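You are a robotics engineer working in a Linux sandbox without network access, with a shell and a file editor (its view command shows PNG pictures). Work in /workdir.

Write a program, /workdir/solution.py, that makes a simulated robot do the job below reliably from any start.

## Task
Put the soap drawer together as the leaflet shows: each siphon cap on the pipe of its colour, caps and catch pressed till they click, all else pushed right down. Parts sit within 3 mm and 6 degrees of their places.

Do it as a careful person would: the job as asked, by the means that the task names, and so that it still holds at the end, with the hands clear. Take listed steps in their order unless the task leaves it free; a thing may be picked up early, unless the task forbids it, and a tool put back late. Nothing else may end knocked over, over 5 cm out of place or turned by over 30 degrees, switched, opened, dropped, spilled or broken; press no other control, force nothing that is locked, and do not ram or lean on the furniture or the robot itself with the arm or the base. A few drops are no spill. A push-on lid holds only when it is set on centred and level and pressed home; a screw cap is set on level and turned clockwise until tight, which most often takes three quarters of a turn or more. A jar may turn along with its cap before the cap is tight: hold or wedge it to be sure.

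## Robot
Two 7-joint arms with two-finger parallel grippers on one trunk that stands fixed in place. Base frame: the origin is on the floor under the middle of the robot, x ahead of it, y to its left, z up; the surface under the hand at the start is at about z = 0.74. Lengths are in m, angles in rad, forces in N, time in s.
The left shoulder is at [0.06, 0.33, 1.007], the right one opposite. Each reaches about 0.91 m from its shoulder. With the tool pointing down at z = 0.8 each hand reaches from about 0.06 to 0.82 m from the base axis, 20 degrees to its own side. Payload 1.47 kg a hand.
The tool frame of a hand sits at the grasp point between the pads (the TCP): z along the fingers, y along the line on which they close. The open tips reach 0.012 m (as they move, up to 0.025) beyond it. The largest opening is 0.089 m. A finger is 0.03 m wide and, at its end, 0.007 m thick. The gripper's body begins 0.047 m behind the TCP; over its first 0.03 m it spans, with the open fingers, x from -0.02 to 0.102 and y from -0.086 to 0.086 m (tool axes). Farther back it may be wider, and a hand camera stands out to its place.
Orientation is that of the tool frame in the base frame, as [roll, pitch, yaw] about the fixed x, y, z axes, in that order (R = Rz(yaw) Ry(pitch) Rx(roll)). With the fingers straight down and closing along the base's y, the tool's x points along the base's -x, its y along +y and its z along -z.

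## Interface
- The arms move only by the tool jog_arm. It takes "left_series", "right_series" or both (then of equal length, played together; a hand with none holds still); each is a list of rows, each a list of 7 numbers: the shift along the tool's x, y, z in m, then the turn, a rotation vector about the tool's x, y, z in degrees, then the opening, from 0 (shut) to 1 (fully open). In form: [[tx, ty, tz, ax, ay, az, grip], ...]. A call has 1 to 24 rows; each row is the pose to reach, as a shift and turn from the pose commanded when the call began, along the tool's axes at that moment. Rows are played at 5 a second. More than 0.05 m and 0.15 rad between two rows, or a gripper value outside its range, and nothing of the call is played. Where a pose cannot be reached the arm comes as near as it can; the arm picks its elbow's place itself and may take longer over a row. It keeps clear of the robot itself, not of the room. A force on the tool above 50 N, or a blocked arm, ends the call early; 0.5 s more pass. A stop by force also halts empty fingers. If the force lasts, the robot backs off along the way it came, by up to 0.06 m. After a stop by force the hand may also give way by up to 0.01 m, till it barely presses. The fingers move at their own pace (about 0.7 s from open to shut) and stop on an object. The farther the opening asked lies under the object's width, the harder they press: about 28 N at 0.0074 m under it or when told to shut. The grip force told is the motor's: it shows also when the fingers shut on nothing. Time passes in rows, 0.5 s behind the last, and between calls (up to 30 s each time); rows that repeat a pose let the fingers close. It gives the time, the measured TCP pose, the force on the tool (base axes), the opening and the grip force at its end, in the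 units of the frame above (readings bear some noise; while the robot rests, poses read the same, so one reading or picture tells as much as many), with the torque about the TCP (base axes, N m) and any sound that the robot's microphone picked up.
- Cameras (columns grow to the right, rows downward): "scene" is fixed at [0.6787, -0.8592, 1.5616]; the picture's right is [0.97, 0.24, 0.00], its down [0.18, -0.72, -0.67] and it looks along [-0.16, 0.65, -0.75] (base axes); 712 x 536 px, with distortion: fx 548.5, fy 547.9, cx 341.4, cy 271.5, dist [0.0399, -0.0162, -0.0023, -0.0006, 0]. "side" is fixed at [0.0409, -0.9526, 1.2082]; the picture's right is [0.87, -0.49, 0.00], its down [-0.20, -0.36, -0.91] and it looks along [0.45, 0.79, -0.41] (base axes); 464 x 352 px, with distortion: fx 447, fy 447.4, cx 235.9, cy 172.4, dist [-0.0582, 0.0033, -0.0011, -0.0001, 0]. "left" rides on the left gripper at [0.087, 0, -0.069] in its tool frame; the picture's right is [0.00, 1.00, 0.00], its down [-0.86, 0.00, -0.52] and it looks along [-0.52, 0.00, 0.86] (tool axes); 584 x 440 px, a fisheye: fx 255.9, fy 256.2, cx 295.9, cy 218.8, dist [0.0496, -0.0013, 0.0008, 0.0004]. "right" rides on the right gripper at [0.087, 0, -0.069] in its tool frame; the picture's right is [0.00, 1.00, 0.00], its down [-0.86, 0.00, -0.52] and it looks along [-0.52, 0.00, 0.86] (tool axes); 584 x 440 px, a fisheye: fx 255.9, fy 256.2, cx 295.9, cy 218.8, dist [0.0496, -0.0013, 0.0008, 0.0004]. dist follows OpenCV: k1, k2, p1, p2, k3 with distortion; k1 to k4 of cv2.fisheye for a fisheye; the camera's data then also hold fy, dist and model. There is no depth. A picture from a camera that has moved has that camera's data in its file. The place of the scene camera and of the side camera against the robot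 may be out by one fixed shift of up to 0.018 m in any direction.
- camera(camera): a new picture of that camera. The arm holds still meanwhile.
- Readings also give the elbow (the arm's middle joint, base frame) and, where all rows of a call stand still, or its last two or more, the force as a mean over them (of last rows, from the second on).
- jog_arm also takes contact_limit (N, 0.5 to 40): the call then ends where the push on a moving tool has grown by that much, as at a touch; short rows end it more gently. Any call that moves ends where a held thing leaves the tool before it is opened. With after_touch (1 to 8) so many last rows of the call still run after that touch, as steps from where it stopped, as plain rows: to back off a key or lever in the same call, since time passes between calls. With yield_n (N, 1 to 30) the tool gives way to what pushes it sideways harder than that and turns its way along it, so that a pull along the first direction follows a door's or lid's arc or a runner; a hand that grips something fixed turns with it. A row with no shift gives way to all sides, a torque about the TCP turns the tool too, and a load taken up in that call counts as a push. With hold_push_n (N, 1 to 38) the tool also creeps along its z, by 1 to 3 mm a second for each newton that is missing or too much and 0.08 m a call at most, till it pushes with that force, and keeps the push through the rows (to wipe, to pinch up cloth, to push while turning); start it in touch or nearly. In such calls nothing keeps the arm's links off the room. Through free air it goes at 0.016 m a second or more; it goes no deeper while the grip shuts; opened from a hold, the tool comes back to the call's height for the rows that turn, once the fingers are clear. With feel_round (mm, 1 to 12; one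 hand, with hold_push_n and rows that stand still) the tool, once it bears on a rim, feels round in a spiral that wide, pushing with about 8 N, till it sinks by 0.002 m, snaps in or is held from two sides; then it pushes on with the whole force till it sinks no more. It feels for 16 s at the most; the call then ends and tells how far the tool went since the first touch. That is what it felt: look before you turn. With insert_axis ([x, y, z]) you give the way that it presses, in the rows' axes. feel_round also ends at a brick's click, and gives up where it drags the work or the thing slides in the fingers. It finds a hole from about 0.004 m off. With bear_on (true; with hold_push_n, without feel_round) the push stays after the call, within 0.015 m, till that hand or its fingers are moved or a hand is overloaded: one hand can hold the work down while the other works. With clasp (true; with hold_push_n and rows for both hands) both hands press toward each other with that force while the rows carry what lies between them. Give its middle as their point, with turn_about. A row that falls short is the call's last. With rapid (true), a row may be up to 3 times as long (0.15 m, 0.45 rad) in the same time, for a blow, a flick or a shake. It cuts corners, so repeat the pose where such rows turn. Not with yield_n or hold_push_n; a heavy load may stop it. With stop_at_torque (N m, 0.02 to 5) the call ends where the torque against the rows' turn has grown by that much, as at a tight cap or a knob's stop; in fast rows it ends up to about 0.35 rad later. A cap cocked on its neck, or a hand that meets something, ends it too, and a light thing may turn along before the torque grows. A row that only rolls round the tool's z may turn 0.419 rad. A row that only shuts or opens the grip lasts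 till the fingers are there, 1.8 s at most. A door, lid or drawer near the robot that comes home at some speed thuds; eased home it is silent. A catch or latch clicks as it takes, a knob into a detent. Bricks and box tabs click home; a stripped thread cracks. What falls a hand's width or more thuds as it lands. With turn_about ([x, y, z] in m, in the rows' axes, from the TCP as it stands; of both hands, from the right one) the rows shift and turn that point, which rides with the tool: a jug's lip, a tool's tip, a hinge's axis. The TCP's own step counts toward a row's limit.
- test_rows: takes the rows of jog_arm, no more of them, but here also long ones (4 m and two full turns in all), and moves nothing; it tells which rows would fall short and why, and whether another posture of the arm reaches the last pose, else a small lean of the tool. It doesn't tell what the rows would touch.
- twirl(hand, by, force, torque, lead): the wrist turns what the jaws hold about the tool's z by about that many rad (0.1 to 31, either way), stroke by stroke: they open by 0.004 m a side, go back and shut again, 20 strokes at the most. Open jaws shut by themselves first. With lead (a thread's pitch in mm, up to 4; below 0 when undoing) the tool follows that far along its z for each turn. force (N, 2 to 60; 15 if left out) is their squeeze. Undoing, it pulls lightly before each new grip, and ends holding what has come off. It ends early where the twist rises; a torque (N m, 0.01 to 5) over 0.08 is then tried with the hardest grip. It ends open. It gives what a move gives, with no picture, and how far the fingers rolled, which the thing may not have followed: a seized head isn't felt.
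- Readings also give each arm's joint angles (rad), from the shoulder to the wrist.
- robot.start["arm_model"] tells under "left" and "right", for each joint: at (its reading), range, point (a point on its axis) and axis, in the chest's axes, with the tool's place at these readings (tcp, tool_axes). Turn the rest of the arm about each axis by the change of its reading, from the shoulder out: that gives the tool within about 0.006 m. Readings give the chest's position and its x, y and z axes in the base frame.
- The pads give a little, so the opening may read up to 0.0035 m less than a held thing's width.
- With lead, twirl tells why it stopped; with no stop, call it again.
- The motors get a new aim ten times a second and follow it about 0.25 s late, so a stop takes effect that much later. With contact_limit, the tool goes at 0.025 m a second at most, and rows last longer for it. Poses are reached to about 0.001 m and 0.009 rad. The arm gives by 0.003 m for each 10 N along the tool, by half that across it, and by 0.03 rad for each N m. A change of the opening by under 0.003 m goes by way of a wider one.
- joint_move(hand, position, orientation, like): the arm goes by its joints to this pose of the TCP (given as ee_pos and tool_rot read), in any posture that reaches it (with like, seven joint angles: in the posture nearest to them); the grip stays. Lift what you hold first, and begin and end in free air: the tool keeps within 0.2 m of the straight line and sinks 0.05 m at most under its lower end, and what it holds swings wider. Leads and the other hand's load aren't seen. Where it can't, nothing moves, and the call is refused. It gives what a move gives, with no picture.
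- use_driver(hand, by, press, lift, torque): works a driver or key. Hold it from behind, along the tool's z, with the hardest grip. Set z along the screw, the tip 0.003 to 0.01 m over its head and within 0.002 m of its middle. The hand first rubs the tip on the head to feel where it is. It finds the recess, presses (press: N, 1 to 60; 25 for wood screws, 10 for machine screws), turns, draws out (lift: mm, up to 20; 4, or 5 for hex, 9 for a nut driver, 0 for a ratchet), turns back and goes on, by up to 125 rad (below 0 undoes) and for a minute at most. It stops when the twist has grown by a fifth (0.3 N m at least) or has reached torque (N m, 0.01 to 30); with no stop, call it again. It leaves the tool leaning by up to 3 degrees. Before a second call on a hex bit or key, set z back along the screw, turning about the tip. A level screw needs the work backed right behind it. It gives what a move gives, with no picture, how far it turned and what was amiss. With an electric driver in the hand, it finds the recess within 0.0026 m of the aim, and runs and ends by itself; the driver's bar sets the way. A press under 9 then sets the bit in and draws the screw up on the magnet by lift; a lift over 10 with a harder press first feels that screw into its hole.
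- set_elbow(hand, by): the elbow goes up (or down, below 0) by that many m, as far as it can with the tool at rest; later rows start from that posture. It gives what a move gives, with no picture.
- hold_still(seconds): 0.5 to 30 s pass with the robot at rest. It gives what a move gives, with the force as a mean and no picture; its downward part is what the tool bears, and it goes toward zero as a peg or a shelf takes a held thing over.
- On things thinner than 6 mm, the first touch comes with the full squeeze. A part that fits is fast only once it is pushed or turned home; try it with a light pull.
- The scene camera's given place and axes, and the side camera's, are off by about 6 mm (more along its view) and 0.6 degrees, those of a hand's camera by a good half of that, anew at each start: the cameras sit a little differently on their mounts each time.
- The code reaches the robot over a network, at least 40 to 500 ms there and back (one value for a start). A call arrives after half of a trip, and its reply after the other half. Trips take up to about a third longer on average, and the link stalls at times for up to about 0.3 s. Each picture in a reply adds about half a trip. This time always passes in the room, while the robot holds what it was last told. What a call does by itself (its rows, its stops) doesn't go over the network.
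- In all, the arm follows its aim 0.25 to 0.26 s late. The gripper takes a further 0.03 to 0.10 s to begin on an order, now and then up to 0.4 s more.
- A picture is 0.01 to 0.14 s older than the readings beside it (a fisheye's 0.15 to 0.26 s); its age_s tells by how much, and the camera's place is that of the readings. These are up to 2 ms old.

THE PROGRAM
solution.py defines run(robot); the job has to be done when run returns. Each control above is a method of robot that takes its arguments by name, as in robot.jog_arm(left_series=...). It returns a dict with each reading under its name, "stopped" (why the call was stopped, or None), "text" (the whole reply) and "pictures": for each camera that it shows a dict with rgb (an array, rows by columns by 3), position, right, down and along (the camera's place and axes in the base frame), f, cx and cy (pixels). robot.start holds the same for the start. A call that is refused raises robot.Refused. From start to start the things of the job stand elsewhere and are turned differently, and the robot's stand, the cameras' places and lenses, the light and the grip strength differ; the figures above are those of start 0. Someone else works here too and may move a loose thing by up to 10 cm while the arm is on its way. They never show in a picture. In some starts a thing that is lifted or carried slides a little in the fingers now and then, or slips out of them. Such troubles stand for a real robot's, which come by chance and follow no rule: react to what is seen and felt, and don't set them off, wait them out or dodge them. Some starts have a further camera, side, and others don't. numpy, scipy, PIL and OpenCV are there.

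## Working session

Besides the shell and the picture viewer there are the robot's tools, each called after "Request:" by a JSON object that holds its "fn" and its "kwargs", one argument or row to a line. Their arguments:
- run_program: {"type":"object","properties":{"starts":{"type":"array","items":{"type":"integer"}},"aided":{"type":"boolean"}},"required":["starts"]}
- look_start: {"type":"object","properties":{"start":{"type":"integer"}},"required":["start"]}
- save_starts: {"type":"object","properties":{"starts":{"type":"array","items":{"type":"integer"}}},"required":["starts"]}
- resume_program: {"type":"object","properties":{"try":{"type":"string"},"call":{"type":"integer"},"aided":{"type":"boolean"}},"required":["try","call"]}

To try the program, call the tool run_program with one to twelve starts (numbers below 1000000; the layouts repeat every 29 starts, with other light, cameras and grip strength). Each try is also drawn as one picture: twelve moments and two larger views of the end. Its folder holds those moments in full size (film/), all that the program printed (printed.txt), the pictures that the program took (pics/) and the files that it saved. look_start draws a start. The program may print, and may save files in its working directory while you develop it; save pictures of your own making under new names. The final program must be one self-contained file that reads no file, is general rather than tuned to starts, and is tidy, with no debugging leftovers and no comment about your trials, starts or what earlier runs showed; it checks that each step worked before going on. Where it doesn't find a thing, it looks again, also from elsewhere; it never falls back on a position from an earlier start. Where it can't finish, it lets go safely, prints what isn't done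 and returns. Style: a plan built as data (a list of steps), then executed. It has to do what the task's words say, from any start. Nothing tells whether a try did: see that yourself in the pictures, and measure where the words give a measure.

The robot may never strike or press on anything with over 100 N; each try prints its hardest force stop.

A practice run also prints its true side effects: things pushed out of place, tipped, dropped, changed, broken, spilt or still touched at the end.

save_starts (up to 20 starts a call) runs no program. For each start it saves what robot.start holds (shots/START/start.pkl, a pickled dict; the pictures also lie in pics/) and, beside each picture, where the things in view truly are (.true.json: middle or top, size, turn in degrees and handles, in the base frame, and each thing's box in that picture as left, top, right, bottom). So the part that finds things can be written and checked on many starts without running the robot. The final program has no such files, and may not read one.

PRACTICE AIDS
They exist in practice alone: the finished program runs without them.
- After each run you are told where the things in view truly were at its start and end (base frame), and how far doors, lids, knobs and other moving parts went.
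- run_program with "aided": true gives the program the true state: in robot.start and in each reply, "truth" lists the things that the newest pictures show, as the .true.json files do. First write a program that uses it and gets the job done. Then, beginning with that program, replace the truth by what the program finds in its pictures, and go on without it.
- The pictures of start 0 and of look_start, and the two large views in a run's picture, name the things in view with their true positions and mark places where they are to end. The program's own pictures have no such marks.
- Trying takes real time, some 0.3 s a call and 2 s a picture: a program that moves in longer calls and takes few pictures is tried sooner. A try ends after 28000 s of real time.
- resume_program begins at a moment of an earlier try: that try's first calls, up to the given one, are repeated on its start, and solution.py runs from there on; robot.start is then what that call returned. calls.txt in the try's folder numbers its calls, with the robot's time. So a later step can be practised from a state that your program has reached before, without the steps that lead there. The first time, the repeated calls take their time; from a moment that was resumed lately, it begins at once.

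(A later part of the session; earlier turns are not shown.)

```bash
cd /workdir && wc -l src/* && cat src/00_head* src/10_geom* src/20_forms*
```

```text
   15 src/00_head.py
  242 src/10_geom.py
  120 src/20_forms.py
  287 src/30_fit.py
  262 src/40_find.py
  195 src/50_arm.py
  197 src/60_cell.py
  180 src/70_look.py
  213 src/80_grasp.py
  176 src/90_act.py
  161 src/95_plan.py
 2048 total
"""Puts the soap drawer together as its leaflet shows, with two arms and their hand cameras.

Every thing on the table is known by its form. Its place is found by fitting that form to the
hand cameras' pictures; grasps, viewpoints and paths are then chosen by reach and clearance.
"""

import contextlib
import functools
import itertools
from dataclasses import dataclass

import cv2
import numpy as np
from scipy.ndimage import label, map_coordinates, maximum_filter1d, minimum_filter1d
from scipy.spatial.transform import Rotation

# ---------------------------------------------------------------- geometry

X, Y, Z = np.eye(3)


def unit(v):
    v = np.asarray(v, float)
    return v / (np.linalg.norm(v, axis=-1, keepdims=True) + 1e-12)


def turn(rotvec):
    return cv2.Rodrigues(np.asarray(rotvec, float))[0]


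def turn_of(matrix):
    return Rotation.from_matrix(matrix).as_rotvec()


def pose(position=(0, 0, 0), rotation=None):
    frame = np.eye(4)
    frame[:3, 3] = position
    if rotation is not None:
        frame[:3, :3] = rotation
    return frame


def inverse(frame):
    back = frame[:3, :3].T
    return pose(-back @ frame[:3, 3], back)


def carry(frame, points):
    return np.asarray(points) @ frame[:3, :3].T + frame[:3, 3]


def shifted(frame, shift):
    return pose(frame[:3, 3] + shift, frame[:3, :3])


def twist(six):
    return pose(six[:3], turn(six[3:]))


def twist_of(frame):
    return np.r_[frame[:3, 3], turn_of(frame[:3, :3])]


def gap(a, b):
    """Distance and angle between two frames."""
    cosine = (np.trace(a[:3, :3].T @ b[:3, :3]) - 1) / 2
    return np.linalg.norm(a[:3, 3] - b[:3, 3]), np.arccos(np.clip(cosine, -1, 1))


def between(a, b, share):
    swing = turn_of(a[:3, :3].T @ b[:3, :3])
    return pose(a[:3, 3] + share * (b[:3, 3] - a[:3, 3]), a[:3, :3] @ turn(share * swing))


def wrapped(angle):
    return (angle + np.pi) % (2 * np.pi) - np.pi


def swing_between(one, other):
    """The shortest turn that takes one direction to another."""
    axis = np.cross(one, other)
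    return unit(axis + 1e-9 * np.cross(one, X + 0.1 * Y)) * np.arctan2(np.linalg.norm(axis), one @ other)


def roll_between(a, b):
    """The turn about z that is left once a's z has swung onto b's."""
    left = (turn(swing_between(a[:3, 2], b[:3, 2])) @ a[:3, :3]).T @ b[:3, :3]
    return np.arctan2(left[1, 0], left[0, 0])


def standing(x, y, z, heading):
    return pose((x, y, z), turn(heading * Z))


class Boxes:
    """A set of oriented boxes, for clearance and lines of sight."""

    def __init__(self, middle, axes, half):
        self.middle, self.axes, self.half = middle, axes, half

    @staticmethod
    def spanning(spans):
        spans = np.asarray(spans, float).reshape(-1, 3, 2)
        return Boxes(spans.mean(2), np.tile(np.eye(3), (len(spans), 1, 1)),
                     np.abs(spans[:, :, 1] - spans[:, :, 0]) / 2)

    @staticmethod
    def joined(sets):
        sets = list(sets) or [Boxes.spanning([])]
        return Boxes(*(np.concatenate([getattr(s, key) for s in sets])
                       for key in ("middle", "axes", "half")))

    def at(self, frame):
        return Boxes(carry(frame, self.middle), frame[:3, :3] @ self.axes, self.half)

    def grown(self, by):
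        return Boxes(self.middle, self.axes, self.half + by)

    def lowest(self):
        return (self.middle[:, 2] - (np.abs(self.axes[:, 2]) * self.half).sum(1)).min()

    def clearance(self, other, far=0.03):
        """Least gap to the other set by separating axes, at most `far`; below 0 they overlap."""
        apart = other.middle[None] - self.middle[:, None]
        mine = np.einsum("aij,aj->ai", np.abs(self.axes), self.half)
        theirs = np.einsum("aij,aj->ai", np.abs(other.axes), other.half)
        a, b = np.nonzero((np.abs(apart) < mine[:, None] + theirs[None] + far).all(2))
        if not len(a):
            return far
        u, v = self.axes[a].transpose(0, 2, 1), other.axes[b].transpose(0, 2, 1)
        crossed = np.cross(u[:, :, None], v[:, None]).reshape(-1, 9, 3)
        lines = unit(np.concatenate([u, v, crossed + 1e-7 * u[:, :1]], 1))
        reach = np.abs(lines @ apart[a, b][:, :, None])
        reach -= np.abs(lines @ self.axes[a]) @ self.half[a][:, :, None]
        reach -= np.abs(lines @ other.axes[b]) @ other.half[b][:, :, None]
        return min(far, reach.max(1).min())

    def hide(self, eye, points):
        """Which points lie behind a box as seen from the eye."""
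        start = np.einsum("bi,bij->jb", eye - self.middle, self.axes).astype(np.float32)[..., None]
        way = (self.axes.transpose(2, 0, 1) @ (points - eye).T).astype(np.float32) + np.float32(1e-12)
        middle, spread = -start / way, self.half.T.astype(np.float32)[..., None] / np.abs(way)
        enter, leave = (middle - spread).max(0), (middle + spread).min(0)
        return ((enter < leave) & (enter > 0) & (enter < 1)).any(0)


class Prism:
    """A convex outline drawn out along one axis (given in mm)."""

    def __init__(self, outline, axis, low, high, colour=None, drawn=True):
        flat = np.asarray(outline, float) / 1000
        if cv2.contourArea((flat * 1000).astype(np.float32), True) < 0:
            flat = flat[::-1]
        along = np.eye(3)[axis]
        ring = flat @ np.roll(np.eye(3), -axis - 1, 0)[:2]
        low, high = sorted((low / 1000, high / 1000))
        sides = unit(np.cross(np.roll(ring, -1, 0) - ring, along))
        self.colour, self.drawn = colour, drawn
        self.corners = np.concatenate([ring + low * along, ring + high * along])
        self.normals = np.concatenate([sides, [-along, along]])
        self.offsets = np.r_[(sides * ring).sum(1), -low, high]
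        self.edges = []
        for k, (here, ahead) in enumerate(zip(ring, np.roll(ring, -1, 0))):
            self.edges += [(here + low * along, ahead + low * along, sides[k], -along),
                           (here + high * along, ahead + high * along, sides[k], along),
                           (here + low * along, here + high * along, sides[k], sides[k - 1])]

    def holds(self, points):
        return (points @ self.normals.T < self.offsets).all(1)

    def filling(self):
        """Points some 3 mm apart all through it."""
        lines = [np.linspace(low, high, 2 * int((high - low) / 0.003) + 3)[1::2]
                 for low, high in zip(self.corners.min(0), self.corners.max(0))]
        points = np.stack(np.meshgrid(*lines), -1).reshape(-1, 3)
        return points[self.holds(points)]

    def hides(self, eye, points):
        room = self.offsets - self.normals @ eye
        closing = (points - eye) @ self.normals.T
        closing[np.abs(closing) < 1e-12] = 1e-12
        crossing = room / closing
        enter = np.where(closing < 0, crossing, 0).max(1)
        return enter < np.where(closing > 0, crossing, 1).min(1).clip(max=1)


def block(x, y, z, **more):
    return Prism([(x[0], y[0]), (x[1], y[0]), (x[1], y[1]), (x[0], y[1])], 2, *z, **more)


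def rounded(x, y, radius, steps=3):
    """The outline of a rectangle with round corners."""
    centres = [(x[1] - radius, y[1] - radius), (x[0] + radius, y[1] - radius),
               (x[0] + radius, y[0] + radius), (x[1] - radius, y[0] + radius)]
    return [(cx + radius * np.cos(a), cy + radius * np.sin(a))
            for k, (cx, cy) in enumerate(centres)
            for a in (k + np.arange(steps + 1) / steps) * np.pi / 2]


def drum(centre, radius, z, **more):
    angles = np.arange(24) * np.pi / 12
    return Prism(np.add(centre, radius * np.c_[np.cos(angles), np.sin(angles)]), 2, *z, **more)


def plate(length, height, chamfer):
    """The outline of an upright plate whose lower corners are cut off."""
    return [(-length / 2, height), (-length / 2, chamfer), (chamfer - length / 2, 0),
            (length / 2 - chamfer, 0), (length / 2, chamfer), (length / 2, height)]


@dataclass
class Mark:
    """Tells the face that looks one way from its opposite: some points of it (mm) are darker than some plain ones."""
    facing: np.ndarray
    dark: list
    plain: list
    weight: float


class Shape:
    """A thing's form: its prisms, points along its outer edges, and boxes round the prisms."""

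    def __init__(self, colour, prisms, spacing=3.0, mark=None):
        self.colour, self.prisms, self.mark = colour, prisms, mark
        self.corners = np.concatenate([p.corners for p in prisms])
        self.boxes = Boxes.spanning([np.c_[p.corners.min(0), p.corners.max(0)] for p in prisms])
        self.middle = (self.corners.min(0) + self.corners.max(0)) / 2
        rows, colours = [], []
        for prism in (p for p in prisms if p.drawn):
            for start, end, one, other in prism.edges:
                count = max(1, round(np.linalg.norm(end - start) * 1000 / spacing))
                for share in (np.arange(count) + 0.5) / count:
                    rows.append((start + share * (end - start), unit(end - start), one, other))
                    colours.append(prism.colour or colour)
        points, tangents, ones, others = np.array(rows).transpose(1, 0, 2)
        free = np.ones(len(points), bool)
        outward, sideways = unit(ones + others), unit(ones - others)
        for step in (outward, sideways, -sideways):
            for prism in prisms:
                free &= ~prism.holds(points + 2e-4 * step + 2e-5 * outward)
        self.points, self.tangents = points[free], tangents[free]
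        self.ones, self.others, self.outward = ones[free], others[free], outward[free]
        self.colours = np.array(colours)[free]
        self.sharp = (self.ones * self.others).sum(1) < 0.5
        self.filling = np.concatenate([prism.filling() for prism in prisms])

    def edges_from(self, eye):
        """The edge points in sight from the eye, and which of them lie on an outline."""
        sight = eye - self.points
        one, other = (self.ones * sight).sum(1) > 0, (self.others * sight).sum(1) > 0
        outline = one != other
        seen = np.nonzero(outline | (one & other & self.sharp))[0]
        probes = self.points[seen] + 4e-4 * self.outward[seen]
        hidden = np.zeros(len(seen), bool)
        for prism in self.prisms:
            hidden |= prism.hides(eye, probes)
        return seen[~hidden], outline[seen[~hidden]]

# ---------------------------------------------------------------- the things (sizes in mm)

TABLE = 0.74
TABLE_TINT = np.array([0.86, 1.0, 1.07])
WORK_AREA = ((0.2, 1.06), (-0.72, 0.66))
HUES = {"red": (359, 10, 0.55), "orange": (21, 11, 0.5), "yellow": (48, 14, 0.5), "green": (112, 30, 0.24),
        "teal": (170, 12, 0.3), "blue": (221, 13, 0.42), "purple": (277, 25, 0.4)}


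def span(half, middle=0.0):
    return middle - half, middle + half


def collar(x, y, z, wall):
    """Four walls round the opening x by y."""
    wide, long = (x[0] - wall[0], x[1] + wall[0]), (y[0] - wall[1], y[1] + wall[1])
    return [block((wide[0], x[0]), long, z), block((x[1], wide[1]), long, z),
            block(wide, (long[0], y[0]), z), block(wide, (y[1], long[1]), z)]


@dataclass(frozen=True)
class Pinch:
    """Two faces that the pads can take: their axis and distance, points midway between them, and how far
    past such a point the finger tips may go. With no width it is a spot to press with the shut fingers."""
    axis: int
    width: float
    points: tuple
    depths: tuple = (0,)


@dataclass(eq=False)
class Kind:
    """A thing's form and pinches, how many turns about its upright are alike, the axes about which half a turn
    leaves it looking much the same, and whether it stands."""
    name: str
    shape: Shape
    pinches: tuple = ()
    fold: int = 1
    half_turns: tuple = ()
    stands: bool = True

    def alike(self, frame):
        return [frame @ standing(0, 0, 0, 2 * np.pi * k / self.fold) for k in range(self.fold)]


def press_spots(*points):
    return Pinch(0, 0, points), Pinch(1, 0, points)


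def cap(colour):
    return Kind(f"{colour} cap", Shape(colour, [drum((0, 0), 10, (0, 27.7)), drum((0, 0), 12, (27.7, 31.6))], 2),
                (Pinch(0, 24, ((0, 0, 29.6),), (12, 8)), Pinch(0, 20, ((0, 0, 8),), (6,)),
                 Pinch(0, 0, ((0, 0, 31.6),))), fold=12)


def short_plate(name, colour, length, height):
    top, aside = height - 9, length / 2 - 10
    return Kind(name, Shape(colour, [Prism(plate(length, height, 4), 0, -1.5, 1.5)], 2),
                (Pinch(0, 3, ((0, 0, top), (0, 8, top), (0, aside, top), (0, aside, 9)), (8, 4)),
                 Pinch(2, height, ((0, 0, height / 2), (0, aside - 4, height / 2)), (6, 0.5)),
                 Pinch(1, length, ((0, 0, 12),), (6, 0.5)), *press_spots((0, 0, height))),
                fold=2, half_turns=(X,), stands=False)


SHELL = Kind("shell", Shape("white", [
    *collar(span(75.1), span(102.1), (0, 52), (2.8, 2.8)), block(span(83.8), (-104.9, -102.1), (0, 52)),
    *collar(span(8.5, 41), (110, 117.3), (14, 40), (6.3, 3.7)), block(span(14.8, 41), (105, 107), (14, 40)),
    *collar(span(23.5, -36), span(30.5, -40), (3, 11), (3, 3)),
    block((78, 82.1), (-85, 105), (27, 31)), block((-82.1, -78), (-85, 105), (27, 31)),
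    drum((41, -28), 10.5, (3, 12), colour="blue"), drum((41, -28), 5.7, (3, 31.4)),
    drum((41, 60), 10.5, (3, 12), colour="yellow"), drum((41, 60), 5.7, (3, 31.4)),
    block(span(77.5), span(104.5), (0, 3.5), drawn=False),
    block(span(6, 5), (96, 102), (3, 51), drawn=False), block(span(6, 5), (-102, -96), (3, 51), drawn=False),
    block((69, 75), span(6), (3, 51), drawn=False), block((-75, -69), span(6, 45.3), (3, 51), drawn=False)]),
    (Pinch(0, 3, tuple((x, y, 45) for y in (20, -25, -60, 75) for x in (-76.5, 76.5)), (8,)),
     Pinch(1, 3, tuple((x, y, 45) for x in (-20, -40, 35) for y in (-103.5, 103.5)), (8,))))
RACK = Kind("rack", Shape("white", [
    block(span(85), span(125), (0, 8)), *collar(span(8.6, -34), span(3.6, 80), (8, 24), (5.4, 5.9)),
    *(block(span(2.5, x), span(12, y), (8, 24)) for x in (50.5, 60.5) for y in (-72, 72)),
    *(block(span(20, -34), span(2.5, y), (8, 24)) for y in (-90, -80, -10, 0))]))
BLUE_CAP, YELLOW_CAP = cap("blue"), cap("yellow")
DIVIDER = Kind("long grey divider", Shape("white", [
    Prism(plate(202, 48, 4), 0, -1.5, 1.5),
    *(block((1.5, 7.5), span(1.5, y), (0, 47)) for y in (-3.5, 3.5)),
    *(block((-7.5, -1.5), span(1.5, y), (0, 47)) for y in (41.8, 48.8))], 2),
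    (Pinch(0, 3, tuple((0, y, 39) for y in (22.6, -24, -45, 70)), (9, 5)),
     Pinch(2, 48, tuple((0, y, 24) for y in sorted(range(-75, 76, 15), key=abs)), (7, 4, 2)),
     Pinch(1, 10, tuple((x, y, z) for z in (24, 12, 36) for x, y in ((4.5, 0), (-4.5, 45.3))), (2.5,)),
     *press_spots((0, 22, 48), (0, -22, 48))), half_turns=(X, Y, Z), stands=False)
ORANGE = short_plate("orange divider", "orange", 67.7, 47.8)
GREEN = short_plate("green gate", "green", 77.7, 43.8)
SIEVE = Kind("black sieve", Shape("black", [
    block(span(38), span(21.5), (7.8, 11)), block(span(15.2), span(2.3), (11, 40)),
    block((34.5, 38), span(21.5), (0, 8)), block((-38, -34.5), span(21.5), (0, 8))], 2),
    (Pinch(1, 4.6, ((0, 0, 32),), (11, 6)), Pinch(0, 30.4, ((0, 0, 30),), (11,)),
     Pinch(1, 43, ((0, 0, 9.5), (24, 0, 9.5)), (6,)), Pinch(0, 76, ((0, 0, 6),), (4,)), *press_spots((0, 0, 40))), fold=2)
CUP_MOUTH = Mark(Z, [(x, y, 35.7) for x in (-14, 0, 14) for y in (-20, 0, 20)],
                 [(s * x, s * y, 35.7) for s in (-1, 1) for x, y in ((21.6, -15), (21.6, 15), (-10, 28.5), (10, 28.5))], 0.2)
CUP = Kind("purple cup", Shape("purple", [Prism(rounded(span(22.7), span(29.6), 3.6), 2, 0.5, 35.7)], 2, CUP_MOUTH),
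           (Pinch(1, 60, ((0, 0, 29), (0, 0, 18), (0, 0, 7)), (10,)),
            Pinch(0, 46, ((0, 0, 29), (0, 0, 18), (0, 0, 7)), (10,)),
            *press_spots((20, 0, 35.7), (0, 27, 35.7))), fold=2)
COVER = Kind("teal cover", Shape("teal", [
    Prism(rounded(span(37.1), span(51.1), 3.4), 2, 12, 14.9), drum((0, -18), 18, (14.9, 29)),
    block((30, 32.7), span(45.2), (0, 12)), block((-32.7, -30), span(45.2), (0, 12))], 2),
    (Pinch(0, 36, ((0, -18, 24),), (7, 4)), Pinch(1, 36, ((0, -18, 24),), (7, 4)),
     Pinch(0, 74, ((0, 0, 13.5), (0, 30, 13.5)), (7,)), *press_spots((0, -3, 29))), half_turns=(Z,))
CATCH = Kind("red catch", Shape("red", [
    block(span(14), span(7), (16, 27.6)), block(span(8.1), span(2.7), (0, 16))], 1.5),
    (Pinch(0, 28, ((0, 0, 22), (0, 9.5, 22), (0, -9.5, 22), (0, 13, 22), (0, -13, 22)), (4, 1)),
     Pinch(1, 14.5, ((0, 0, 22), (8, 0, 22)), (5, 2)), Pinch(1, 5.5, ((0, 0, 5),), (5,)),
     *press_spots((0, 3, 27.6), (0, 11, 27.6))), fold=2)
PANEL = Kind("white front panel", Shape("white", [
    Prism(rounded(span(6), (0, 68), 2.5), 0, -90.6, 90.6), block(span(47), (-10.5, -6), (30, 34), drawn=False),
    block((79.3, 90.5), (6, 13.5), (0, 56.5)), block((-90.5, -79.3), (6, 13.5), (0, 56.5))],
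    mark=Mark(-Y, [(x, -6, 18) for x in (-30, 0, 30)], [(-60, -6, 18), (60, -6, 18)], 0.4)),
    (Pinch(1, 12, tuple((x, 0, 61) for x in (0, -25, 25)), (7, 5)),
     Pinch(2, 68, tuple((x, 0, 34) for x in (0, -30, 30, -60, 60)), (6, 3)), *press_spots((0, 0, 68))),
    half_turns=(Z,))
```

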